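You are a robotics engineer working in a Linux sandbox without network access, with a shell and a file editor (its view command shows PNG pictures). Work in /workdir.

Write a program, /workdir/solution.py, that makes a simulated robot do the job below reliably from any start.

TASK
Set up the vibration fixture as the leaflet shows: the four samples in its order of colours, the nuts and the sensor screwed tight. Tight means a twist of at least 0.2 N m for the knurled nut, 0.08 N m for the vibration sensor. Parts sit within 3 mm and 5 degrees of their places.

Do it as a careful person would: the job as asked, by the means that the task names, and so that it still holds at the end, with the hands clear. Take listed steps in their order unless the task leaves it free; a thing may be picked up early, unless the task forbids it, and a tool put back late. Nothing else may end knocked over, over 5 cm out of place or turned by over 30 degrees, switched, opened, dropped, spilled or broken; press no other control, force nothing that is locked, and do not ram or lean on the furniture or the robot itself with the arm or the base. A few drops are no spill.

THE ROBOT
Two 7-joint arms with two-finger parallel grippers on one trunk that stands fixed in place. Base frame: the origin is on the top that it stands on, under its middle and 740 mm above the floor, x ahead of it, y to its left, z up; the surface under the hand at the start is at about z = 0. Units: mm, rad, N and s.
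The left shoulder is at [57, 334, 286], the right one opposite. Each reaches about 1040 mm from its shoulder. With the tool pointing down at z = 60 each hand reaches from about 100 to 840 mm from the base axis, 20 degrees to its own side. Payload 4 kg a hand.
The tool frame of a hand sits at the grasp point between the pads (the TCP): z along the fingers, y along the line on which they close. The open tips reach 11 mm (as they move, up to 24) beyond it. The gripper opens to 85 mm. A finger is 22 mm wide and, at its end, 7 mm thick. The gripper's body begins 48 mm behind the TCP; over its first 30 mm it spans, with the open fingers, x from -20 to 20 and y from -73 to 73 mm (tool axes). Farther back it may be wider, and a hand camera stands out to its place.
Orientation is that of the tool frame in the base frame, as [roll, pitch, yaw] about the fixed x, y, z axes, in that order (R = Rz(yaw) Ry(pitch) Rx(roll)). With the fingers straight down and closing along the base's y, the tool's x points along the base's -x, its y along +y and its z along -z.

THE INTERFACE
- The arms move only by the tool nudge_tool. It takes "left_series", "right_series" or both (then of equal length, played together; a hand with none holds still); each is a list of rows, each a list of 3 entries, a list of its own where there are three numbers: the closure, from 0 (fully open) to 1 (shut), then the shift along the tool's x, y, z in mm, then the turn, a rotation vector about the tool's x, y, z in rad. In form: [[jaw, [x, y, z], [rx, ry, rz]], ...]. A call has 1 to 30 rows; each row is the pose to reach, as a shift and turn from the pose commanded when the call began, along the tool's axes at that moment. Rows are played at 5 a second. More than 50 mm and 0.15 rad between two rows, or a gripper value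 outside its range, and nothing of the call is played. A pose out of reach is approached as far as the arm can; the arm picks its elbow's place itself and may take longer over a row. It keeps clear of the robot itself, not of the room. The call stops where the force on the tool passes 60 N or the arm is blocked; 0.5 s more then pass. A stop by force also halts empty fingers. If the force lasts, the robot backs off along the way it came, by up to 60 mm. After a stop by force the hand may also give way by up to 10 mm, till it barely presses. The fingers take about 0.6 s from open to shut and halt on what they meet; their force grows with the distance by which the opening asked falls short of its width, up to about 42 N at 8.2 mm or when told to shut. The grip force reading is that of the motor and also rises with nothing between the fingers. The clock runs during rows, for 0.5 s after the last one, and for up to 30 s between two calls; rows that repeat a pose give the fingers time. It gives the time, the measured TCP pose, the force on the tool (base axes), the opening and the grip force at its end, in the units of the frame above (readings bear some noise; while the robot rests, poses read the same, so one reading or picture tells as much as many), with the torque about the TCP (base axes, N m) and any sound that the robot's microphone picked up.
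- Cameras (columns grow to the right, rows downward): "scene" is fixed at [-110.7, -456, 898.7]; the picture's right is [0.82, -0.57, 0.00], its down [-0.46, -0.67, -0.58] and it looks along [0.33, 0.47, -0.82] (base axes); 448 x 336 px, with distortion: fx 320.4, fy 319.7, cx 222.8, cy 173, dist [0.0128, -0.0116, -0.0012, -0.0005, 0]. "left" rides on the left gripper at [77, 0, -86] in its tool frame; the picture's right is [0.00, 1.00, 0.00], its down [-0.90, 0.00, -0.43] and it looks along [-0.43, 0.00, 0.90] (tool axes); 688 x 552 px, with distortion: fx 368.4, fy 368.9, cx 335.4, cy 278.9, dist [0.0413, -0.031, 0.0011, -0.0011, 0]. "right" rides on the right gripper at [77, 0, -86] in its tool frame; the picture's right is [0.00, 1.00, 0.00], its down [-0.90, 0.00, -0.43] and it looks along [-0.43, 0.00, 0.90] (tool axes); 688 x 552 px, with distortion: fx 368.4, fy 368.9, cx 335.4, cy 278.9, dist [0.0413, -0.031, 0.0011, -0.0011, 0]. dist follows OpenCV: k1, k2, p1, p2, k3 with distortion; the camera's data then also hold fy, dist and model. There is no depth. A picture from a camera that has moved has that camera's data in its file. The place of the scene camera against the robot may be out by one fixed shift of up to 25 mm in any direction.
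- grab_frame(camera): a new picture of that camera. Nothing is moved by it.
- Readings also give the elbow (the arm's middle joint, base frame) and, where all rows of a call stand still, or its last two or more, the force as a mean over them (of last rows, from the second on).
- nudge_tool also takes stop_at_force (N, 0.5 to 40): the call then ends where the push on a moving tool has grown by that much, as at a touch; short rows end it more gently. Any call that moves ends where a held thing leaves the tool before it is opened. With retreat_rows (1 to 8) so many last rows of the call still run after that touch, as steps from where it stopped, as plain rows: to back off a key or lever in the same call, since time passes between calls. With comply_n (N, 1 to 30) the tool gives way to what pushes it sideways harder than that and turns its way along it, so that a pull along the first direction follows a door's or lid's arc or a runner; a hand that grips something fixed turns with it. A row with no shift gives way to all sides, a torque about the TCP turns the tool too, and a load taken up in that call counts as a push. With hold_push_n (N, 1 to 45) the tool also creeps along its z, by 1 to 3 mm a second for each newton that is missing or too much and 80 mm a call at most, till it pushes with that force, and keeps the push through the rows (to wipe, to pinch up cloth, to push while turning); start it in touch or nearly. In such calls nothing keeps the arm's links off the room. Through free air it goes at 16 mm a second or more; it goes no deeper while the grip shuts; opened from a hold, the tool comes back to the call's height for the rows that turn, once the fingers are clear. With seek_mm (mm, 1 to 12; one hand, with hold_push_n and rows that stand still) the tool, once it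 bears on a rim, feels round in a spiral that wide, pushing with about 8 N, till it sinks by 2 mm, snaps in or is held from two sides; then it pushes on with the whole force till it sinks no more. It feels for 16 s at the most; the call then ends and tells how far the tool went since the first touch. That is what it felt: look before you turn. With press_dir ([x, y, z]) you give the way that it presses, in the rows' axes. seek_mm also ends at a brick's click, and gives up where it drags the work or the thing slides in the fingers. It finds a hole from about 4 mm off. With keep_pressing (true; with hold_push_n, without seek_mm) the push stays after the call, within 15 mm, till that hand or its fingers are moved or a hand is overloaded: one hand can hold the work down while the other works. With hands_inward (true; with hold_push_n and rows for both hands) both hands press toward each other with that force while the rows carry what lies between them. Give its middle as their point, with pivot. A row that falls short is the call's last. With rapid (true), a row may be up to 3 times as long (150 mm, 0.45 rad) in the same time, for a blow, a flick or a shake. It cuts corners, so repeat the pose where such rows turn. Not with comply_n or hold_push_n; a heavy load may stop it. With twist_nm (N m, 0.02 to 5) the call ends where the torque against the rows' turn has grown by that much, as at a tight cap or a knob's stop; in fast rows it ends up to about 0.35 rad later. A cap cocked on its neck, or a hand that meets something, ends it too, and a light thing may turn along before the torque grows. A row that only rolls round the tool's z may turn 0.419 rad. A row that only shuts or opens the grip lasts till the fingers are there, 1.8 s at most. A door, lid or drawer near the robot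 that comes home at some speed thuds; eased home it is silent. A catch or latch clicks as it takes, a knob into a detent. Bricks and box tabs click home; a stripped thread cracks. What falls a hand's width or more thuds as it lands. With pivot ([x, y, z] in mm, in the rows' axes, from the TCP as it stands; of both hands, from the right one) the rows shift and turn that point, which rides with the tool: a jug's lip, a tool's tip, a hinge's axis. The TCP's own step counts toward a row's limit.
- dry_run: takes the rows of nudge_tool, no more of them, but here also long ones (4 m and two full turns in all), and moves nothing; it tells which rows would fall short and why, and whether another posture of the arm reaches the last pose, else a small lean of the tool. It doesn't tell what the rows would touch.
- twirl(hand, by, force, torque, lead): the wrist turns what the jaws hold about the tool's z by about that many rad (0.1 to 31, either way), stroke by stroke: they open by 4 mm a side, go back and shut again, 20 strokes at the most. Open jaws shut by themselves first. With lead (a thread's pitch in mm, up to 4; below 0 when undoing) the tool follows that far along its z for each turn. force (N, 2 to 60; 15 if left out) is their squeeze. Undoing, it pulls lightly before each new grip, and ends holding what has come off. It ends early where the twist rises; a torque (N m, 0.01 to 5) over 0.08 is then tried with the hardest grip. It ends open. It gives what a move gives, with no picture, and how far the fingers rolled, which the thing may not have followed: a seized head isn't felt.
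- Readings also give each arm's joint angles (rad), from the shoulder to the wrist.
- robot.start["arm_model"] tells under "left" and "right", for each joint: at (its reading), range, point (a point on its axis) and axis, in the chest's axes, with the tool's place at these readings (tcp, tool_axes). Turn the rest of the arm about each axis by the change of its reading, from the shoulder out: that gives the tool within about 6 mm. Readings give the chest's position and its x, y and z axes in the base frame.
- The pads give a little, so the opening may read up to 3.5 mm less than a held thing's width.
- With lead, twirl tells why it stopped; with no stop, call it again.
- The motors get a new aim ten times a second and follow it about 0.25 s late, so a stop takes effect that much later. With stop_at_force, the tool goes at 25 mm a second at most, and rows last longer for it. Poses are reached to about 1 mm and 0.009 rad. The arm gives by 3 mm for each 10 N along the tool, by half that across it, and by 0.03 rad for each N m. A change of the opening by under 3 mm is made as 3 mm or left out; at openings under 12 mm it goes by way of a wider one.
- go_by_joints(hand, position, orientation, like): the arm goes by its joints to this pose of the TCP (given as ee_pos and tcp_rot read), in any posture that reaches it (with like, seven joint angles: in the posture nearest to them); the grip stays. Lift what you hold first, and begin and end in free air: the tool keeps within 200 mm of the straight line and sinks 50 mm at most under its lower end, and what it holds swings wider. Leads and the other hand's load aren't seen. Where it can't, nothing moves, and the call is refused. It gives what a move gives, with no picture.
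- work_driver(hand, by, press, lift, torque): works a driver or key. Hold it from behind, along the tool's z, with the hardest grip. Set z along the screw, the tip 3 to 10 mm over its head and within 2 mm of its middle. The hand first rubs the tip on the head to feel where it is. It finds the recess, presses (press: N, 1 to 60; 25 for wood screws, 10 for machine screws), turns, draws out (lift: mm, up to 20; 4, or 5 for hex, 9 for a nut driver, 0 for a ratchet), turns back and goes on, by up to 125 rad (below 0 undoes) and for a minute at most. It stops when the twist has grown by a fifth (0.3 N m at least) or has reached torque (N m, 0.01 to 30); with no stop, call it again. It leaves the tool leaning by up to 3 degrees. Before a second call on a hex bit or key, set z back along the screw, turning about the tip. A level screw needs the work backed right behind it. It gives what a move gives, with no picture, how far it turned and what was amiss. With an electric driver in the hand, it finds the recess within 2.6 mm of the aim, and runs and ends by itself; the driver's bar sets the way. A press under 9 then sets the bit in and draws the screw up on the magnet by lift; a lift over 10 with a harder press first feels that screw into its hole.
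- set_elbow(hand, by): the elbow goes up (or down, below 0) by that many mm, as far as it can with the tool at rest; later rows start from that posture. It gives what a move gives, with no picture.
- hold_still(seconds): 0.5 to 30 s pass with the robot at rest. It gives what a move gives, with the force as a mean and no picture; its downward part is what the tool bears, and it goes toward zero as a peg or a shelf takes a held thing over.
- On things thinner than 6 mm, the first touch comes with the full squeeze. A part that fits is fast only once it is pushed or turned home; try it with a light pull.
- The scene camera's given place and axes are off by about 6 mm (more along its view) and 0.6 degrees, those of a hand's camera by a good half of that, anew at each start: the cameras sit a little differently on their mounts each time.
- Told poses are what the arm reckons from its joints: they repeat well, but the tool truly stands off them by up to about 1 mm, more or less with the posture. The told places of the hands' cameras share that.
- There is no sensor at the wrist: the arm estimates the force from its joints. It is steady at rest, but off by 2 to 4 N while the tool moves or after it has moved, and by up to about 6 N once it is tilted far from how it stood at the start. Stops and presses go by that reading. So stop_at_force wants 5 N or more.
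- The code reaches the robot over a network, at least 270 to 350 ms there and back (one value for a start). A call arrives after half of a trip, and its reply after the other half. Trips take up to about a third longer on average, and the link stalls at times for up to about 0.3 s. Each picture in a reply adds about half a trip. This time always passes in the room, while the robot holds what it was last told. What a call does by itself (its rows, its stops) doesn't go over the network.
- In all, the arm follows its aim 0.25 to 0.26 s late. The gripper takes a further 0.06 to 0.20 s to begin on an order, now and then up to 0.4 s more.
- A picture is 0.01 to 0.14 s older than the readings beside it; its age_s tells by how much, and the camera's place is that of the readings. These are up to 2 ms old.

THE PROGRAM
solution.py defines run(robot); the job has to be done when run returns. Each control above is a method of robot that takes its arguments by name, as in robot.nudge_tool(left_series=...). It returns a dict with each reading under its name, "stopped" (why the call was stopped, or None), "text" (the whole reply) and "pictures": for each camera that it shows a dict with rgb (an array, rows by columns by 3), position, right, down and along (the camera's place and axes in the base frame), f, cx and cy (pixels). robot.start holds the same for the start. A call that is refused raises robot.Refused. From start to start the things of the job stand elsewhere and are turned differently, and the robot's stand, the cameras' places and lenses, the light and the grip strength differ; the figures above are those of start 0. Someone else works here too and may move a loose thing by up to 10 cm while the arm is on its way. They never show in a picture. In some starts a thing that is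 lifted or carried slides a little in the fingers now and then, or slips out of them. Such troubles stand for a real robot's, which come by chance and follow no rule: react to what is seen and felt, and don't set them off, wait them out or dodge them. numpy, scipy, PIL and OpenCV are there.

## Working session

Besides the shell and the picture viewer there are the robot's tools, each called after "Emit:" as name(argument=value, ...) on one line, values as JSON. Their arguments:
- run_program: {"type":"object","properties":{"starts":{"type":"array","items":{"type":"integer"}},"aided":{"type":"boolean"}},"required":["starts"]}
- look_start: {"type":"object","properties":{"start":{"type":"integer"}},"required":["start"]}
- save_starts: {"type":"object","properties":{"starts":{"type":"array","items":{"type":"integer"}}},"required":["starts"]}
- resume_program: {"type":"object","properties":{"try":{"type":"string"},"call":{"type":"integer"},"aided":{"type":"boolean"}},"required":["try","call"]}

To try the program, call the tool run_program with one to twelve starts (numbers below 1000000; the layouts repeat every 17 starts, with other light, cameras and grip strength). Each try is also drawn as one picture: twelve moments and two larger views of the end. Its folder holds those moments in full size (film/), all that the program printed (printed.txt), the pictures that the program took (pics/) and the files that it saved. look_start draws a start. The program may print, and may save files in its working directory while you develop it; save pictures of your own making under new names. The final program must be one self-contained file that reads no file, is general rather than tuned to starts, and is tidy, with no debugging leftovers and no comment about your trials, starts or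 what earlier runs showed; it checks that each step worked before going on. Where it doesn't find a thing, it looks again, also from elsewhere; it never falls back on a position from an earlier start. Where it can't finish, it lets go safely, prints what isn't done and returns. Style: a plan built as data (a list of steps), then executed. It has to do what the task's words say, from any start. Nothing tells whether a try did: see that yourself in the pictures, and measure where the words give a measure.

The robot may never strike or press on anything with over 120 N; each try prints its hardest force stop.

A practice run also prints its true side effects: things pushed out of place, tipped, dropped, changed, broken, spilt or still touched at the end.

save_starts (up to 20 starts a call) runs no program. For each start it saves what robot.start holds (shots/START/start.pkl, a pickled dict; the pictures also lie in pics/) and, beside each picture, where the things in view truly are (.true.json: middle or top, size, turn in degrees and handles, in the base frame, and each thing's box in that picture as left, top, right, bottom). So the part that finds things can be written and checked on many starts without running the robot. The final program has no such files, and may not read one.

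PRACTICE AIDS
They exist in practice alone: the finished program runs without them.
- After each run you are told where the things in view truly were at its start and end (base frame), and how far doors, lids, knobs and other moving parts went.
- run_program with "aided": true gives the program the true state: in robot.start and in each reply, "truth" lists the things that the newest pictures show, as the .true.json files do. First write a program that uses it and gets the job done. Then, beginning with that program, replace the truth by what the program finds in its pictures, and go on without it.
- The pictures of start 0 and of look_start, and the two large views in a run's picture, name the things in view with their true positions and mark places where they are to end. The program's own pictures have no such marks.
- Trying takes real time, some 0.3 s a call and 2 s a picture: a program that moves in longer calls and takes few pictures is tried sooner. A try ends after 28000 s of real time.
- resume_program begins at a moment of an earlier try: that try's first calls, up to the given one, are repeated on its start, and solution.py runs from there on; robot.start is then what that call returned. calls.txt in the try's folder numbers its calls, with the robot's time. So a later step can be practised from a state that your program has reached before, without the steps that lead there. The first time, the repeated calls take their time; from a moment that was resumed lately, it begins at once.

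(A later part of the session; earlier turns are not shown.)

```bash
cd /workdir; cat dev/src/d_vision.py
```

```text
# ---------------------------------------------------------------------------------------------
# Pictures
# ---------------------------------------------------------------------------------------------

# Ranges of lightness, warmth and greenness, each as the logarithm of a ratio to the table's.
MATERIALS = {
    "table": ((-0.5, -0.07, -0.04), (0.5, 0.07, 0.04)),
    "grey": ((-0.9, -0.5, -0.15), (3, -0.1, 0.06)),
    "steel": ((-1.0, -0.5, -0.15), (3, -0.08, 0.06)),
    "white": ((-0.15, -0.4, -0.15), (3, -0.08, 0.06)),
    "black": ((-5, -0.6, -0.2), (-0.6, -0.04, 0.1)),
    "red": ((-5, 0.4, -2), (3, 3, -0.25)),
    "blue": ((-1.6, -3, -0.4), (3, -0.55, 0.2)),
    "green": ((-5, -3, 0.25), (3, -0.2, 2)),
    "gold": ((-5, 0.25, 0.06), (3, 3, 0.36)),
    "yellow": ((-5, 0.3, 0.2), (3, 3, 2)),
}


def told_camera(picture):
    return np.r_[np.c_[picture["right"], picture["down"], picture["along"], picture["position"]], [(0, 0, 0, 1)]]


class View:
    """A picture from a hand camera, with the place of the camera and of what blocks its sight."""

    def __init__(self, picture, arm, tool, opening, screens):
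        self.rgb, self.arm, self.tool, self.told = picture["rgb"], arm, tool, told_camera(picture)
        self.focal = np.array((picture["f"], picture.get("fy", picture["f"])))
        self.centre = np.array((picture["cx"], picture["cy"]))
        self.distortion = np.array(picture.get("dist", np.zeros(5)), float)
        self.screens = placed(tool, finger_boxes(opening)) + screens
        self.tones = cv2.GaussianBlur(np.log(self.rgb.astype(np.float32) + 25), (0, 0), 0.7)

    @property
    def camera(self):
        return self.told @ self.arm.mount

    @property
    def eye(self):
        return origin(self.camera)

    def project(self, points, camera=None):
        camera = self.camera if camera is None else camera
        local = (points - origin(camera)) @ camera[:3, :3]
        depth = np.maximum(local[..., 2], 1e-3)
        x, y = np.clip(local[..., 0] / depth, -1.3, 1.3), np.clip(local[..., 1] / depth, -1.3, 1.3)
        k1, k2, p1, p2, k3 = self.distortion
        r2 = x * x + y * y
        scale = 1 + r2 * (k1 + r2 * (k2 + r2 * k3))
        bent = (x * scale + 2 * p1 * x * y + p2 * (r2 + 2 * x * x), y * scale + p1 * (r2 + 2 * y * y) + 2 * p2 * x * y)
        return np.stack(bent, -1) * self.focal + self.centre

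    def on_level(self, pixels, height):
        """Where the rays through these pixels meet a level plane."""
        matrix = np.r_[np.c_[np.diag(self.focal), self.centre], [(0, 0, 1)]]
        flat = cv2.undistortPoints(np.asarray(pixels, np.float32).reshape(-1, 1, 2), matrix, self.distortion)[:, 0]
        rays = np.c_[flat, np.ones(len(flat))] @ self.camera[:3, :3].T
        return self.eye + rays * ((height - self.eye[2]) / np.minimum(rays[:, 2:], -0.02))

    def shows(self, points, screens=(), border=3):
        pixels = self.project(points)
        inside = (pixels > border).all(1) & (pixels < np.array(self.rgb.shape[1::-1]) - 1 - border).all(1)
        inside[inside] = ~hidden(self.eye, points[inside], self.screens + list(screens), 0.3)
        return inside

    def sight(self, height, screens=()):
        """A mask of the pixels in which the level at this height is not blocked."""
        rows, columns = self.rgb.shape[:2]
        grid = np.mgrid[1.5:columns:4, 1.5:rows:4].T
        points = self.on_level(grid.reshape(-1, 2), height)
        free = ~hidden(self.eye, points, self.screens + list(screens), 1.0)
        return cv2.resize(free.reshape(grid.shape[:2]).astype(np.float32), (columns, rows))

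    def colours(self):
        """Lightness, warmth and greenness of each pixel, against those of the table near it."""
        tones = cv2.GaussianBlur(np.log(self.rgb.astype(np.float32) + 12), (0, 0), 1.0)
        colours = tones @ np.array(((1 / 3, 1, -0.5), (1 / 3, 0, 1), (1 / 3, -1, -0.5)), np.float32)
        if self.arm.table_colour is None:
            samples = colours[self.sight(0) > 0.9][::7]
            typical = samples[np.argsort(samples[:, 1])[int(0.75 * len(samples))]]
            for _ in range(4):
                typical = np.median(samples[(np.abs(samples - typical) < (0.5, 0.07, 0.04)).all(1)], axis=0)
            self.arm.table_colour = typical
        colours -= self.arm.table_colour
        table = cv2.inRange(colours, *MATERIALS["table"]) / np.float32(255)
        overall = (table * colours[..., 0]).sum() / (table.sum() + 100)
        nearby = [cv2.blur(image, (61, 61)) for image in (table * colours[..., 0], table)]
        colours[..., 0] -= (nearby[0] + 0.05 * overall) / (nearby[1] + 0.05)
        return colours

    @cached_property
    def masks(self):
        colours = self.colours()
        return {look: np.packbits(cv2.inRange(colours, *span), axis=1) for look, span in MATERIALS.items()}

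    def material(self, look):
        """An image that is 1 where the picture shows this material."""
        return np.unpackbits(self.masks[look], axis=1, count=self.rgb.shape[1]).astype(np.float32)


def read_at(image, pixels):
    """The image's values at an array (rows, columns, 2) of pixel positions."""
    return cv2.remap(image, pixels.astype(np.float32), None, cv2.INTER_LINEAR, borderMode=cv2.BORDER_REPLICATE)


def edge_profiles(view, shape, pose, axes, reach, screens):
    """For each edge point in view: the contrast along its normal, in half pixels, and the
    pixels by which a shift or turn of the thing about the axes moves it along that normal."""
    points, directions = shape.outline(apply(inv(pose), [view.eye])[0])
    points, directions = apply(pose, points), directions @ pose[:3, :3].T
    shown = view.shows(points, screens)
    points, directions = points[shown], directions[shown]
    if not len(points):
        return np.zeros((0, 4 * reach + 1)), np.zeros((0, 6))
    pixels = view.project(points)
    tangent = view.project(points + 0.1 * directions) - pixels
    tangent /= norm(tangent, axis=1, keepdims=True) + 1e-9
    normal = tangent[:, ::-1] * (1, -1)
    steps = np.arange(-2 * reach - 1, 2 * reach + 2)[:, None] / 2
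    line = pixels[:, None] + steps * normal[:, None]
    tones = sum(read_at(view.tones, line + side * tangent[:, None]) for side in (-1.2, 0, 1.2)) / 3
    change = tones[:, 2:] - tones[:, :-2]
    contrast = np.sqrt(change.mean(-1) ** 2 + 4 * change.var(-1))
    motions = [np.broadcast_to(axis, points.shape) for axis in axes.T]
    motions += [np.cross(axis, points - origin(pose)) for axis in axes.T]
    rates = [((view.project(points + 0.002 * motion) - pixels) * normal).sum(1) / 0.002 for motion in motions]
    return contrast, np.array(rates).T


def fit_edges(views, shape, pose, spread, axes=np.eye(3), screens=()):
    """Lays the shape's edges onto those in the pictures. The spread says how far the pose may be
    off, along and about the axes. Gives the pose and the share of edge points that found an edge,
    with those counted apart that fix the pose along the first axis and along the second."""
    spread, total, support = np.array(spread, float), np.zeros(6), 0.0
    for reach in (14, 4, 3):
        found = [edge_profiles(view, shape, pose, axes, reach, screens) for view in views]
        contrast, rates = (np.vstack(part) for part in zip(*found))
        if len(rates) < 15:
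            return pose, 0.0
        rates, strength = rates * spread, contrast / (contrast + 0.06)
        offsets = np.arange(-2 * reach, 2 * reach + 1) / 2
        step = best_guess(strength, rates, reach) if reach > 5 else np.zeros(6)
        left, middle, right = contrast[:, :-2], contrast[:, 1:-1], contrast[:, 2:]
        peaks = np.where((middle >= left) & (middle > right), strength[:, 1:-1], 0)
        places = offsets[1:-1] + 0.25 * (left - right) / np.minimum(left - 2 * middle + right, -1e-9)
        rows = np.arange(len(rates))
        for width in (1.5, 1.0, 0.7, 0.7):
            liking = peaks ** 2 * np.exp(-0.5 * ((places - (rates @ step)[:, None]) / width) ** 2)
            best = liking.argmax(1)
            weighted = rates.T * liking[rows, best]
            step = np.linalg.solve(weighted @ rates + np.eye(6), weighted @ places[rows, best].clip(-reach, reach) - total)
        bearing = np.c_[np.ones(len(rates)), rates[:, :2] ** 2 + 1e-9]
        shares = (liking[rows, best] > 0.07) @ bearing / bearing.sum(0)
        support = (shares[0] + shares.min()) / 2
        total += step
        move = step * spread
        pose = moved_to(frame(turn=axes @ move[3:]) @ pose, origin(pose) + axes @ move[:3])
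    return pose, support


def best_guess(strength, rates, reach):
    """The step, in units of the spread, that puts the most contrast under the edge points."""
    smooth = cv2.GaussianBlur(strength.astype(np.float32), (7, 1), 1.5) ** 2
    smooth = np.pad(smooth, ((0, 0), (1, 1)), constant_values=np.median(smooth))
    picked = RANDOM.permutation(len(rates))[:250]
    guesses = RANDOM.normal(0, 1, (2500, 6)) * RANDOM.choice((0.3, 1), (2500, 1))
    for scatter in (0.3, 0.15, 0.07, 0):
        columns = np.clip(np.rint(2 * (guesses @ rates[picked].T + reach)).astype(int) + 1, 0, smooth.shape[1] - 1)
        score = smooth[picked, columns].mean(1) * (1 - 0.004 * (guesses ** 2).sum(1))
        leaders = guesses[np.argsort(-score)[:30]]
        guesses = np.vstack((leaders, np.repeat(leaders, 30, 0) + RANDOM.normal(0, scatter, (900, 6))))
    return leaders[0]


def silhouettes(view, shape, pose):
    """The material and the outline in the picture of each piece of the shape, the lowest first,
    and the outlines of the holes that show."""
    def drawn(points):
        return cv2.convexHull(view.project(points).astype(np.float32))[:, 0]

    solids = sorted(shape.solids, key=lambda solid: apply(pose, solid.points)[:, 2].max())
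    pieces = [(solid.look, solid.coloured(pose, view.eye)) for solid in solids]
    eye = apply(inv(pose), [view.eye])[0]
    return ([(look, drawn(points)) for look, points in pieces if look and len(points)],
            [drawn(apply(pose, rim)) for rim, facing in shape.rims if (eye - rim[0]) @ facing > 0])


def cut_out(image, corner, scale, size):
    matrix = scale * np.c_[np.eye(2), -corner]
    return cv2.warpAffine(image, matrix, tuple(int(length) for length in size), flags=cv2.INTER_LINEAR)


def match(view, sight, shape, pose, slack, least_shown=0.75):
    """Slides the shape's silhouette over the picture by up to `slack` mm. Gives how well its
    materials fill it and end at its rim (1 at best), and the pose where they do so best."""
    pieces, holes = silhouettes(view, shape, pose)
    if not pieces:
        return 0.0, pose
    corners = np.vstack([outline for _, outline in pieces])
    scale = min(1.0, 80 / np.ptp(corners, axis=0).max())
    hull = cv2.convexHull(corners)
    rim = max(2, round(scale * cv2.contourArea(hull) / (cv2.arcLength(hull, True) + 1)))
    corner = corners.min(0) - (rim + 2) / scale
    size = np.ceil(scale * np.ptp(corners, axis=0)).astype(int) + 2 * rim + 5
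    looks = list({look for look, _ in pieces})
    labels = np.zeros(size[::-1], np.uint8)
    for label, outline in [(looks.index(look) + 1, outline) for look, outline in pieces] + [(0, one) for one in holes]:
        cv2.fillConvexPoly(labels, np.rint(16 * scale * (outline - corner)).astype(np.int32), label, shift=4)
    body = (labels > 0).astype(np.uint8)
    outside = 1 - cv2.dilate(body, np.ones((3, 3)))
    slide = int(scale * slack * view.focal[0] / norm(view.eye - origin(pose)))
    window = partial(cut_out, corner=corner - slide / scale, scale=scale, size=size + 2 * slide)
    free, gain, weights = window(sight), 0.0, np.zeros(labels.shape, np.float32)
    for index, look in enumerate(looks, 1):
        inside = (labels == index).astype(np.uint8)
        around = cv2.dilate(inside, cv2.getStructuringElement(cv2.MORPH_ELLIPSE, (2 * rim + 3,) * 2)) * outside
        weight = 1 / np.sqrt(inside.sum() + 10)
        weights += weight * inside
        gain += weight * cv2.matchTemplate(window(view.material(look)) * free, np.float32(inside - 0.6 * around),
                                           cv2.TM_CCORR)
    score = gain / np.maximum(cv2.matchTemplate(free, weights, cv2.TM_CCORR), least_shown * weights.sum() + 1e-6)
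    _, best, _, place = cv2.minMaxLoc(score)
    pixel = view.project(origin(pose))
    start, end = view.on_level([pixel, pixel + (np.array(place) - slide) / scale], origin(pose)[2])
    return best, shift(*(end - start)) @ pose


def patches(view, sight, look, height, size):
    """Points at this height where the picture shows the material over about this size."""
    pixels = size * view.focal[0] / (view.eye[2] - height)
    density = cv2.GaussianBlur(view.material(look) * sight, (0, 0), np.clip(pixels / 4, 1.5, 20))
    density += 1e-4 * RANDOM.random(density.shape, np.float32)
    peaks = (density > 0.4) & (density == cv2.dilate(density, np.ones((int(1.5 * pixels) | 1,) * 2)))
    return view.on_level(np.argwhere(peaks)[:, ::-1], height) if peaks.any() else np.zeros((0, 3))


def best_match(view, sight, shape, rest, point, turns, slack):
    """The best match of a shape that lies in the pose `rest`, turned, near this point."""
    def tried(centre, yaws, slack):
        poses = [shift(*centre[:2]) @ about(z=yaw) @ rest for yaw in yaws]
        found = [(*match(view, sight, shape, pose, slack), yaw) for pose, yaw in zip(poses, yaws)]
        return max(found, key=lambda one: one[0])

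    score, pose, yaw = tried(point, turns, slack)
    if score > 0.2:
        step = turns[1] - turns[0] if len(turns) > 1 else 0.0
        score, pose, yaw = tried(origin(pose), np.unique(yaw + step * np.arange(-3, 4) / 4), 0.3 * slack)
    return score, pose


def mark_shows(view, part, pose):
    """Whether the picture shows the part's mark at this pose (1) or that it is not there (-1); 0 if it is hidden."""
    contrast, _ = edge_profiles(view, part.mark, pose, np.eye(3), 1, placed(pose, part.shape.boxes[:1]))
    return np.log(np.percentile(contrast.max(1), 30) / 0.018 + 1e-6).clip(-1, 1) if len(contrast) > 30 else 0.0


def dark_dots(view):
    """The middles of the small dark spots in the picture."""
    grey = cv2.cvtColor(view.rgb, cv2.COLOR_RGB2GRAY).astype(np.float32)
    ground = cv2.morphologyEx(cv2.GaussianBlur(grey, (0, 0), 0.8), cv2.MORPH_CLOSE,
                              cv2.getStructuringElement(cv2.MORPH_ELLIPSE, (17, 17)))
    darkness = 1 - grey / (ground + 1)
    stats = cv2.connectedComponentsWithStats(((darkness > 0.22) & (ground > 60)).astype(np.uint8))[2]
    middles = [(-99, -99)]
    for x, y, width, height, area in stats[1:]:
        if area > max(4, 0.5 * width * height) and max(width, height) < 16 and min(x, y) > 2:
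            moments = cv2.moments(np.clip(darkness[y - 2:y + height + 2, x - 2:x + width + 2] - 0.1, 0, 1))
            middles.append((x - 2 + moments["m10"] / moments["m00"], y - 2 + moments["m01"] / moments["m00"]))
    return np.array(middles)


def plate_dots(view, plate, screens=()):
    """The plate's holes that the picture shows, in the plate's frame, and their pixels."""
    dots, points = dark_dots(view), apply(plate, PLATE_DOTS)
    offsets = dots - view.project(points)[:, None]
    shown = view.shows(points, screens, border=10)
    near = offsets[shown][norm(offsets[shown], axis=2) < 8 * view.focal[0] / norm(view.eye - origin(plate))]
    misses = [norm(offsets - common, axis=2) for common in near] or [norm(offsets, axis=2)]
    miss = min(misses, key=lambda one: one.min(1).clip(0, 3).sum())
    paired = shown & (miss.min(1) < 3)
    return PLATE_DOTS[paired], dots[miss.argmin(1)[paired]]


def calibrate(sightings, plate):
    """From views of the plate's holes: how the camera sits on its mount, and the plate's pose."""
    spread = np.array((4, 4, 7, 0.01, 0.01, 0.01, 20, 20, 0.1, 0.002, 0.002, 0.1))

    def poses(values):
        values = values * spread
        return frame(values[:3], values[3:6]), plate @ frame(values[6:9], values[9:])

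    def errors(values):
        mount, pose = poses(values)
        return np.concatenate([(view.project(apply(pose, points), view.told @ mount) - pixels).ravel() / 0.5
                               for view, points, pixels in sightings] + [values])

    solution = least_squares(errors, np.zeros(12), loss="soft_l1")
    return *poses(solution.x), 0.5 * np.median(np.abs(solution.fun[:-12]))


def leaflet_behind(view, plate):
    """The pose that best puts the leaflet's lower edge between paper and table, and how well it does."""
    along = np.linspace(-204, 204, 24)
    probes = [(3, y, 5) for y in along] + [(-9, y, 0) for y in along] + [(0, y, 0) for y in (-222, 222)]
    grid = np.mgrid[110:280:4, -100:260:7, -0.24:0.25:0.02].reshape(3, -1).T
    poses = plate @ frame(np.c_[grid[:, :2], np.full(len(grid), -PLATE_TOP)], grid[:, 2:] * (0, 0, 1))
    columns, rows = np.rint(view.project(apply(poses, probes))).astype(int).T
    paper, table = (cv2.blur(view.material(look), (3, 3))[rows.clip(0, view.rgb.shape[0] - 1),
                                                           columns.clip(0, view.rgb.shape[1] - 1)].T
                    for look in ("white", "table"))
    score = 0.85 * (paper[:, :24] * table[:, 24:48]).mean(1) + 0.15 * table[:, 48:].mean(1)
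    return poses[score.argmax()], score.max()


def colour_order(view, leaflet):
    """The samples' colours from left to right in the leaflet's view from above, or None if unclear."""
    up, left = np.mgrid[-25:25:0.5, -60:60:0.5]
    points = apply(leaflet @ LEANING, np.stack((0 * up, left + PANEL_AT[0], up + PANEL_AT[1]), -1).reshape(-1, 3))
    pixels = view.project(points).reshape(*up.shape, 2)
    shares = {look: read_at(view.material(look), pixels) for look in ("gold", "red", "blue", "green")}
    bars = shares.pop("gold")
    if bars.mean() < 0.06 or not view.shows(points[::20]).all():
        return None
    shares["white"] = 1 - sum(shares.values())
    up, left = up - np.average(up, weights=bars), left - np.average(left, weights=bars)
    collars = [(np.abs(up) < 3.5) & (np.abs(left - PANEL_SCALE * vee) < 3) for vee in VEES]
    order = [max(shares, key=lambda look: shares[look][collar].mean()) for collar in collars]
    clear = all(shares[look][collar].mean() > 0.6 for look, collar in zip(order, collars))
    return order if clear and len(set(order)) == len(VEES) else None
```

```bash
cd /workdir; cat dev/src/c_shapes.py; cat dev/x_rare.py; cat dev/lib.py dev/sf2.py
```

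```text
# ---------------------------------------------------------------------------------------------
# The shapes of the things
# ---------------------------------------------------------------------------------------------

class Solid:
    """A convex piece of a thing, and the material that it looks like (None if that can't be relied on)."""

    def __init__(self, points, look):
        self.points, self.look = np.array(points, float), look
        self.hull = ConvexHull(self.points)
        self.planes = np.unique(self.hull.equations.round(6), axis=0)

    def depth(self, points):
        return -(points @ self.planes[:, :3].T + self.planes[:, 3]).max(1)

    def hides(self, eye, points):
        start = self.planes[:, :3] @ eye + self.planes[:, 3] + 0.1
        rate = (points - eye) @ self.planes[:, :3].T + 1e-12
        crossing = -start / rate
        enter = np.where(rate < 0, crossing, 0).max(1)
        return enter < np.where(rate > 0, crossing, 1).min(1).clip(max=1)

    def coloured(self, pose, eye):
        """The corners of the faces that show the material. Bright metal mirrors the table,
        save for the faces that mirror what is above."""
        points = apply(pose, self.points)
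        if self.look != "steel":
            return points
        normals, ray = self.hull.equations[:, :3] @ pose[:3, :3].T, points.mean(0) - eye
        facing = normals @ ray
        return points[np.unique(self.hull.simplices[(facing < 0) & (ray[2] > 2 * facing * normals[:, 2])])]

    def edges(self, spacing, least):
        """Rows of: a point on an edge, the edge's direction, and the normals of its two faces."""
        rows = []
        for face, (corners, neighbours) in enumerate(zip(self.hull.simplices, self.hull.neighbors)):
            for opposite, other in enumerate(neighbours):
                first, second = self.hull.equations[[face, other], :3]
                if other > face and first @ second < 0.9999:
                    start, end = self.points[np.delete(corners, opposite)]
                    count = max(least, int(norm(end - start) / spacing + RANDOM.random()))
                    rows += [np.r_[start + (end - start) * (k + 0.5) / count, (end - start) / norm(end - start),
                                   first, second] for k in range(count)]
        return np.array(rows)


def cuboid(low, high, look):
    return Solid(list(itertools.product(*zip(low, high))), look)


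def bevelled(low, high, bevel, look):
    corners = np.array(list(itertools.product(*zip(low, high))))
    inward = bevel * np.sign(corners.mean(0) - corners)
    return Solid(np.vstack([corners + inward * others for others in 1 - np.eye(3)]), look)


def turned(profile, look, sides=32, at=np.eye(4)):
    """A round or many-sided piece about z, from pairs of corner radius and height."""
    angles = (np.arange(sides) + 0.5) * 2 * PI / sides
    return Solid(apply(at, [(r * np.cos(a), r * np.sin(a), z) for r, z in profile for a in angles]), look)


class Shape:
    """A thing made of convex pieces. Holes are rims (x, y, z, radius, +1 on top or -1 below).
    Its edges are kept as points at this spacing, at least so many on each."""

    def __init__(self, solids, holes=(), spacing=2.5, least=0):
        self.solids = solids
        angles = np.arange(20) * PI / 10
        circle = np.c_[np.cos(angles), np.sin(angles), 0 * angles]
        self.rims = [((x, y, z) + radius * circle, np.array((0, 0, facing))) for x, y, z, radius, facing in holes]
        self.boxes = [box(solid.points.min(0), solid.points.max(0)) for solid in solids]
        self.corners = np.vstack([solid.points for solid in solids])
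        self.radius = norm(self.corners, axis=1).max()
        edges = []
        for solid in solids:
            rows = solid.edges(spacing, least)
            for other in solids:
                if other is not solid:
                    rows = rows[other.depth(rows[:, :3]) < -0.05]
            edges.append(rows)
        for rim, facing in self.rims:
            edges.append(np.c_[rim, np.roll(circle, 5, 0), 0 * rim + facing, 0 * rim])
        self.edges = np.vstack(edges)
        cells = (self.edges[:, :3] // 7).astype(int)
        self.skin = self.edges[np.unique(cells, axis=0, return_index=True)[1], :3]

    def outline(self, eye):
        """Points and directions of the edges that show from the eye, in the shape's own frame."""
        points, directions, first, second = np.hsplit(self.edges, 4)
        faces = [((eye - points) * normal).sum(1) > 0 for normal in (first, second)]
        shown = (faces[0] != faces[1]) | (faces[0] & ((first * second).sum(1) < 0.85))
        points, directions = points[shown], directions[shown]
        free = ~np.any([solid.hides(eye, points) for solid in self.solids], axis=0)
        return points[free], directions[free]


STUD_U, STUD_V, STUD_TOP = 32.0, 96.0, 54.0
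VEES = (63.0, 21.0, -21.0, -63.0)
PLATE_TOP = 18.0
BLOCK_AT, SLOT_AT = (-86.0, 45.0), (-90.0, -50.0)
STUDS = [(u, v) for v in (STUD_V, -STUD_V) for u in (STUD_U, -STUD_U)]
PLATE_DOTS = np.array([(u, v, 0.0) for u in (0, -58) for v in range(-100, 101, 25)])
LENGTHWISE = about(y=PI / 2)


def plate_shape():
    """Its origin is on the top face between the studs; x points to the back, y to the left."""
    (block_u, block_v), (slot_u, slot_v) = BLOCK_AT, SLOT_AT
    stud = ((4, 0), (4, STUD_TOP - 1.5), (3.2, STUD_TOP))
    return Shape([bevelled((-108, -122, -PLATE_TOP), (58, 122, 0), 2.0, "grey"),
                  cuboid((slot_u - 4.8, slot_v - 28.7, 0), (slot_u + 4.8, slot_v + 28.7, 15), "black")]
                 + [turned(stud, "grey", 16, shift(u, v)) for u, v in STUDS]
                 + [turned(((3, 0), (3, 12)), "grey", 16, shift(block_u, block_v + v)) for v in (-14, 14)],
                 [(u, v, 0, 1.7, 1) for u, v, _ in PLATE_DOTS])


def saddle_shape():
    marks = (108, *VEES, -108)
    solids = [cuboid((-108, -11, -10), (108, 11, 0), "black")]
    for high, low in zip(marks, marks[1:]):
        top = (low + 10 * (low > -108), high - 10 * (high < 108))
        solids.append(Solid([(x, y, z) for y in (-11, 11) for z, span in ((0, (low, high)), (10, top)) for x in span],
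                            "black"))
    return Shape(solids, [(x, 0, 10 * up, 4.4, up) for x in (-STUD_V, STUD_V) for up in (1, -1)], 3.0)


def sample_shape(colour):
    return Shape([turned(((14.6, -13), (14.6, 13)), colour, 8, LENGTHWISE)]
                 + [turned(((9, 13 * end), (9, 44.3 * end)), "grey", at=LENGTHWISE) for end in (1, -1)]
                 + [turned(((7.9, 44.3 * end), (4.2, 56.5 * end)), colour, at=LENGTHWISE) for end in (1, -1)])


PLATE, SADDLE = plate_shape(), saddle_shape()
BAR = Shape([cuboid((-108, -11, -6), (108, 11, 6), "gold")],
            [(x, 0, 6 * up, 4.4, up) for x in (-STUD_V, STUD_V) for up in (1, -1)], 3.0)
NUT = Shape([turned(((12.9, -2.6), (12.2, 7.5)), "steel"), turned(((8.1, -7.5), (8.1, -2.6)), None, 24)],
            [(0, 0, 7.5 * up, 4.0, up) for up in (1, -1)], 2.0)
NUT_BOSS = Shape([turned(((8.1, -7.5), (8.1, -3)), None, 24)], spacing=0.7)
BLOCK = Shape([cuboid((-23, -12, -10), (23, 12, 10), "blue"), turned(((2.5, 10), (2.5, 17)), None, 16)],
              [(x, 0, 10 * up, 3.3, up) for x in (-14, 14) for up in (1, -1)], 2.0)
BLOCK_STUD = Shape([turned(((2.5, 11), (2.5, 17)), None, 16)], spacing=0.4)
SENSOR = Shape([turned(((11, -13), (11, -4)), "steel", 6), turned(((9, -4), (9, 12.5)), "steel"),
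                turned(((3, 12.5), (3, 19.5)), "gold", 16)], [(0, 0, -13, 3.0, -1)], 1.5)
TAG = Shape([cuboid((-25, -1.5, -22.5), (25, 1.5, 22.5), "yellow")], least=12)
LETTERING = Shape([cuboid((-18, -1.9, 7), (18, 1.9, 12), None)], spacing=1.0)
HOLDER = Shape([bevelled((-34, -18, -30.5), (34, 18, -22.5), 1.5, None),
                cuboid((-28.7, -4.8, -22.5), (28.7, 4.8, -7.5), None)])
TAG_IN_HOLDER = Shape([cuboid((-25, -1.5, -7.5), (25, 1.5, 22.5), "yellow"), *HOLDER.solids], least=6)

# The leaflet's origin is the middle of its lower edge; x points away from the reader.
LEANING = about(y=PI / 6)
LEAFLET = Shape([Solid(apply(LEANING, list(itertools.product((0, 2), (-210, 210), (0, 306)))), "white")], spacing=8.0)
LEAFLET_STAND = placed(LEANING, [box((0, -210, 0), (4, 210, 306), 2)]) + [
    box((0, -210, 0), (195, 210, 3)), box((80, -210, 0), (190, 210, 130)), box((140, -210, 0), (170, 210, 240))]
PANEL_AT, PANEL_SCALE = (-102.0, 60.0), 0.42


def truth_of(c,name):
    key={'saddle':'saddle','bar':'clamp','nut':'nut','block':'block','tag':'lot tag','sensor':'vibration'}.get(name,name.split()[0])
    return [(t['centre'],t['tilt'],t['yaw']) for t in PICS[-1]['truth'] or [] if key in t['name']]
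_lu=line_up; BIAS=[]
def line_up(arm,seat,like):
    home=_lu(arm,seat,like)
    if BIAS:
        b=BIAS.pop(0); home=shift(*b)@home; arm.line(shift(z=seat.depth+3)@home); log('BIAS',b)
    return home
def drop(c,seat,R):
    arm=fetch(c,seat); part=arm.load
    d=origin(arm.aim)-origin(c.plate); a=np.arctan2(d[1],d[0])+R.choice((-1,1))*1.5
    arm.line(shift(z=12)@arm.aim)
    part.last_seen=origin(arm.aim@arm.hold); arm.load=None
    arm.closure=max(0,1-(arm.grip.width+25)/85)
    with suppress(Trouble): arm.line(shift(45*np.cos(a),45*np.sin(a),25)@arm.aim@about(y=R.normal(0,0.15)),step=12.0)
    back_off(arm); log('DROPPED',part.name,part.last_seen)
    return part
def run(robot):
    c=Cell(robot); CELL[0]=c; R=np.random.default_rng(int(abs(robot.start['right_ee_pos'][0])*10))
    try:
        colours=persist(c,get_bearings); steps=plan(colours)
        for k in (19,8,17,16,2,0,8,17,6):
            seat=steps[k][1]; dump_state(c,colours,steps,k); TAG_[0]=f'{k} {seat.kind}'; log('=== STEP',k,seat.kind,'call',NCALL[0])
            try:
                part=persist(c,drop,seat,R)
                c.search_nearby(); log('AFTER',part.name,None if part.pose is None else (origin(part.pose),np.degrees(np.arccos(part.pose[2,2]))),truth_of(c,part.name))
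                others=[p for p in c.parts if p.name==part.name and p is not part and p.pose is not None]
                if k==19:
                    BIAS[:]=[(1.8,1.5),(1.8,1.5)]; persist(c,put_in,seat)
                else:
                    for p in others: p.fitted=True
                    try: arm=persist(c,fetch,seat)
                    finally:
                        for p in others: p.fitted=False
                    put_aside(arm)
                print('OK',seat.kind)
            except Trouble as e:
                print('FAILED',seat.kind,e)
                for arm in c.arms.values():
                    if arm.load is not None: let_go(arm,85)
                recover(c)
            save_pics()
    except Exception as e:
        log(traceback.format_exc()); print('FAIL',TAG_[0],repr(e))
    finally: save_pics()
import glob,pickle,sys,json,time
for f in sorted(glob.glob('/workdir/dev/src/[a-d]*.py')): exec(compile(open(f).read(),f,'exec'))
from PIL import Image,ImageDraw
np.set_printoptions(precision=2,suppress=True,linewidth=200)
class A:
    def __init__(s,side,m=np.zeros(6)): s.side=side; s.mount=frame(m[:3],m[3:6]); s.table_colour=None
def mkview(p,arms,screens=[]):
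    h=p['hand'];r=p['reading']
    v=View(p,arms[h],frame(r[h+'_ee_pos'],Rotation.from_euler('xyz',r[h+'_tcp_rot']).as_rotvec()),r[h+'_grip_width'],screens); v.tag=p.get('tag'); return v
def overlay(v,shape,pose,size=480,pad=1.15,gamma=1,centre=None,half=None,draw=True,text=''):
    pts,_=shape.outline(apply(inv(pose),[v.eye])[0]); pts=apply(pose,pts); u=v.project(pts); ok=v.shows(pts)
    c=(u.min(0)+u.max(0))/2 if centre is None else v.project(np.array(centre,float)); h=int(max(np.ptp(u,axis=0))/2*pad)+3 if half is None else half
    x0,y0=int(c[0])-h,int(c[1])-h; z=size/(2*h)
    im=Image.fromarray((255*(v.rgb/255.)**gamma).astype(np.uint8)).crop((x0,y0,x0+2*h,y0+2*h)).resize((size,size),Image.BICUBIC); d=ImageDraw.Draw(im)
    if draw:
        for x,y in (u[ok]-[x0,y0]+.5)*z: d.ellipse((x-1,y-1,x+1,y+1),fill=(255,0,255))
    d.text((3,3),text,fill=(255,0,0))
    return im
def sheet(ims,out,cols):
    w,h=ims[0].size; W=Image.new('RGB',(w*cols,h*((len(ims)+cols-1)//cols)))
    for i,im in enumerate(ims): W.paste(im,((i%cols)*w,(i//cols)*h))
    W.save(out)
def truth_pose(t):
    n=t['name']; c=np.array(t['centre']); y=np.radians(t['yaw'])
    if 'mated' in n: return sample_shape(n.split()[0]), shift(c[0],c[1],13.5)@about(z=y+PI/2)
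    if n=='vee saddle': return SADDLE, shift(*c)@about(z=y)
    if n=='clamp bar': return BAR, shift(*c)@about(z=y)
    if n=='knurled nut': return NUT, shift(c[0],c[1],7.5)
    if n=='sensor block': return BLOCK, shift(c[0],c[1],10)@about(z=y)
    if n=='lot tag': return TAG, shift(c[0],c[1],30.5)@about(z=y)
    if n=='tag holder': return HOLDER, shift(c[0],c[1],0)@about(z=y)
    if n=='leaflet': return LEAFLET, shift(c[0],c[1],0)@about(z=y+PI/2)@shift(-96)
    if n=='vibration sensor': return SENSOR, shift(c[0],c[1],9.5)@about(z=y)@about(y=PI/2)@shift(z=-3.5)
def start_views(k):
    st=pickle.load(open(f'/workdir/shots/{k}/start.pkl','rb'))
    arms={h:A(h) for h in SIDE}
    V=[mkview(dict(st['pictures'][h],hand=h,reading=st),arms) for h in SIDE]
    T={}
    for h in('left','right','scene'):
        for t in json.load(open(f'/workdir/shots/{k}/pics/000_{h}.true.json'))['things']: T[t['name'],tuple(t['centre'])]=t
    return V,list(T.values())
for f in sorted(glob.glob('/workdir/dev/src/[e-z]*.py')): exec(compile(open(f).read(),f,'exec'))
def load_pics(run):
    P=pickle.load(open(f'/workdir/runs/{run}/pics.pkl','rb'))
    for p in P:
        if 'png' in p: p['rgb']=cv2.imdecode(p['png'],cv2.IMREAD_UNCHANGED)
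    return P
class Fake:
    class Refused(Exception): pass
    def __init__(s,r): s.start=r
def load_cell(run,index=-1):
    P=load_pics(run); d=pickle.load(open(f'/workdir/runs/{run}/cell.pkl','rb'))
    c=Cell(Fake(P[index]['reading'])); c.plate,c.leaflet=d['plate'],d['leaflet']; V=[]
    for h,m in d['mounts'].items(): c.arms[h].mount=m
    for p in P:
        if p['hand']=='scene': V.append(None); continue
        c.reading=p['reading']; a=c.arms[p['hand']]
        v=View(p,a,a.tool,a.opening,a.robot_around(at_rest=False)+a.links()[:2]); v.tag=p['tag']; v.reading=p['reading']; v.call=p['call']; v.truth=p['truth']; V.append(v)
    c.reading=P[index]['reading']
    c.truth=list({(t['name'],tuple(np.round(np.array(t['centre'])/8))):t for p in P for t in p['truth'] or []}.values())
    return c,V
def topmap(c,V,step=2.5):
    u,v=np.mgrid[560:-520:-step,800:-800:-step]; P=apply(c.plate,np.c_[u.ravel(),v.ravel(),np.full(u.size,-18.)])
    acc=np.zeros(u.shape+(3,)); W=np.zeros(u.shape)
    for w in V:
        px=w.project(P).reshape(u.shape+(2,)); ok=(px>3).all(-1)&(px<(684,548)).all(-1)
        d=norm(P-w.eye,axis=1).reshape(u.shape); wt=ok*read_at(w.sight(0,placed(c.leaflet,LEAFLET_STAND[:1])),px)*((w.eye[2]/d)**8*(300/d)**2)
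        acc+=wt[...,None]*read_at(w.rgb,px); W+=wt
    im=Image.fromarray((acc/(W[...,None]+1e-9)).astype(np.uint8)); d=ImageDraw.Draw(im)
    (f,r),(b,l)=TABLE_AREA; d.rectangle([(800-l)/step,(560-b)/step,(800-r)/step,(560-f)/step],outline='red')
    return im
NAMES={'vee saddle':'saddle','clamp bar':'bar','knurled nut':'nut','sensor block':'block','lot tag':'tag','vibration sensor':'sensor'}
def nm(t): return NAMES.get(t['name'],t['name'].replace('mated pair','sample'))
def truth_cell(k):
    V,T=start_views(k); st=pickle.load(open(f'/workdir/shots/{k}/start.pkl','rb'))
    c=Cell(Fake(st)); x,y,a={2:(249,-200,0),8:(250,100,0),15:(200,-130,0),6:(318,105,-45),16:(318,105,-45)}.get(k,(300,50,0))
    c.plate=shift(x,y,18)@about(z=np.radians(a)); c.leaflet=c.plate@shift(175,100,-18)
    for t in T:
        if t['name']=='leaflet': c.leaflet=truth_pose(t)[1]
        p=next((p for p in c.parts if p.name==nm(t) and p.pose is None),None)
        if p and all(q.pose is None or norm(origin(q.pose)-t['centre'])>12 for q in c.parts): p.pose=truth_pose(t)[1]
    return c
def draw_cell(c,s=0.55):
    im=Image.new('RGB',(int(1200*s),int(950*s)),'white'); d=ImageDraw.Draw(im)
    px=lambda P:np.c_[600-P[:,1],750-P[:,0]]*s
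    def poly(P,col): d.polygon([tuple(q) for q in cv2.convexHull(px(P).astype(np.float32))[:,0]],outline=col)
    for b in c.screens()+MAST+column('left')+column('right'):
        a=np.arange(16)*PI/8; P=apply(b.pose,np.array(list(itertools.product((-1,1),repeat=3)))*b.half)
        poly((P[:,None]+b.radius*np.c_[np.cos(a),np.sin(a),0*a]).reshape(-1,3),'grey')
    for p in c.parts:
        if p.pose is not None:
            for so in p.seen_as.solids: poly(apply(p.pose,so.points),{'steel':'purple','grey':'black','white':'cyan','yellow':'orange',None:'black'}.get(so.look,so.look))
    return im
def show_fits(run,idx,out='dev/m1.png',cols=3,scale=1.0):
    P=load_pics(run); F=pickle.load(open(f'/workdir/runs/{run}/fits.pkl','rb')); ims=[]
    for i in idx:
        p=P[i]; a=A(p['hand']); a.mount=p['mount']; v=mkview(p,{p['hand']:a})
        im=Image.fromarray(v.rgb).resize((int(688*scale),int(552*scale)),Image.BICUBIC); d=ImageDraw.Draw(im)
        for k,name,p0,p1,su,spread,axes,scr in F:
            if k==i:
                sh=globals().get(name) if name!='sample' else sample_shape('red')
                pts=apply(p1,sh.outline(apply(inv(p1),[v.eye])[0])[0]); pts=pts[v.shows(pts,[Box(*b) for b in scr])]
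                for x,y in (v.project(pts)+.5)*scale: d.point((x,y),fill=(255,0,255) if name!='PLATE' else (0,200,0))
        im=im.rotate(180); ImageDraw.Draw(im).text((3,3),f'{i} {p["tag"]}',fill='red'); ims.append(im)
    sheet(ims,out,cols)
def state_cell(run,k=0):
    S=pickle.load(open(f'/workdir/runs/{run}/states.pkl','rb'))[k]; P=load_pics(run)
    c=Cell(Fake(min(P,key=lambda p:abs(p['call']-S['call']))['reading']))
    c.plate,c.leaflet,c.holder=S['plate'],S['leaflet'],S['holder']
    for h,a in c.arms.items(): a.mount,a.table_colour,a.closure=S['arms'][h]
    for p,(p.pose,p.last_seen,p.handled,p.fitted,bare) in zip(c.parts,S['parts']):
        if bare: p.seen_as=p.shape
    return c
exec(open('dev/lib.py').read())
ims=[]
for arg in sys.argv[1:]:
    run,i=arg.split(':'); i=int(i); P=load_pics(run); F=pickle.load(open(f'/workdir/runs/{run}/fits.pkl','rb'))
    p=P[i]; a=A(p['hand']); a.mount=p['mount']; v=mkview(p,{p['hand']:a})
    k,name,p0,p1,su,*_=[f for f in F if f[0]==i and f[1]!='PLATE'][-1]
    sh=globals().get(name) if name!='sample' else sample_shape('red')
    u=v.project(apply(p1,sh.corners)); u=u[(u>0).all(1)&(u<(688,552)).all(1)]; c=(u.min(0)+u.max(0))/2; h=int(np.ptp(u,axis=0).max()/2)+15
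    im=Image.fromarray((255*(v.rgb/255.)**0.7).astype(np.uint8)).crop((int(c[0])-h,int(c[1])-h,int(c[0])+h,int(c[1])+h)).resize((620,620),Image.BICUBIC); d=ImageDraw.Draw(im)
    pts=apply(p1,sh.outline(apply(inv(p1),[v.eye])[0])[0]); pts=pts[v.shows(pts)]
    for x,y in (v.project(pts)+.5-c.astype(int)+h)*310/h: d.ellipse((x-1,y-1,x+1,y+1),fill=(255,0,255))
    d.text((3,3),f'{arg} {su:.2f}',fill='red'); ims.append(im)
sheet(ims,'dev/m1.png',min(3,len(ims)))
```

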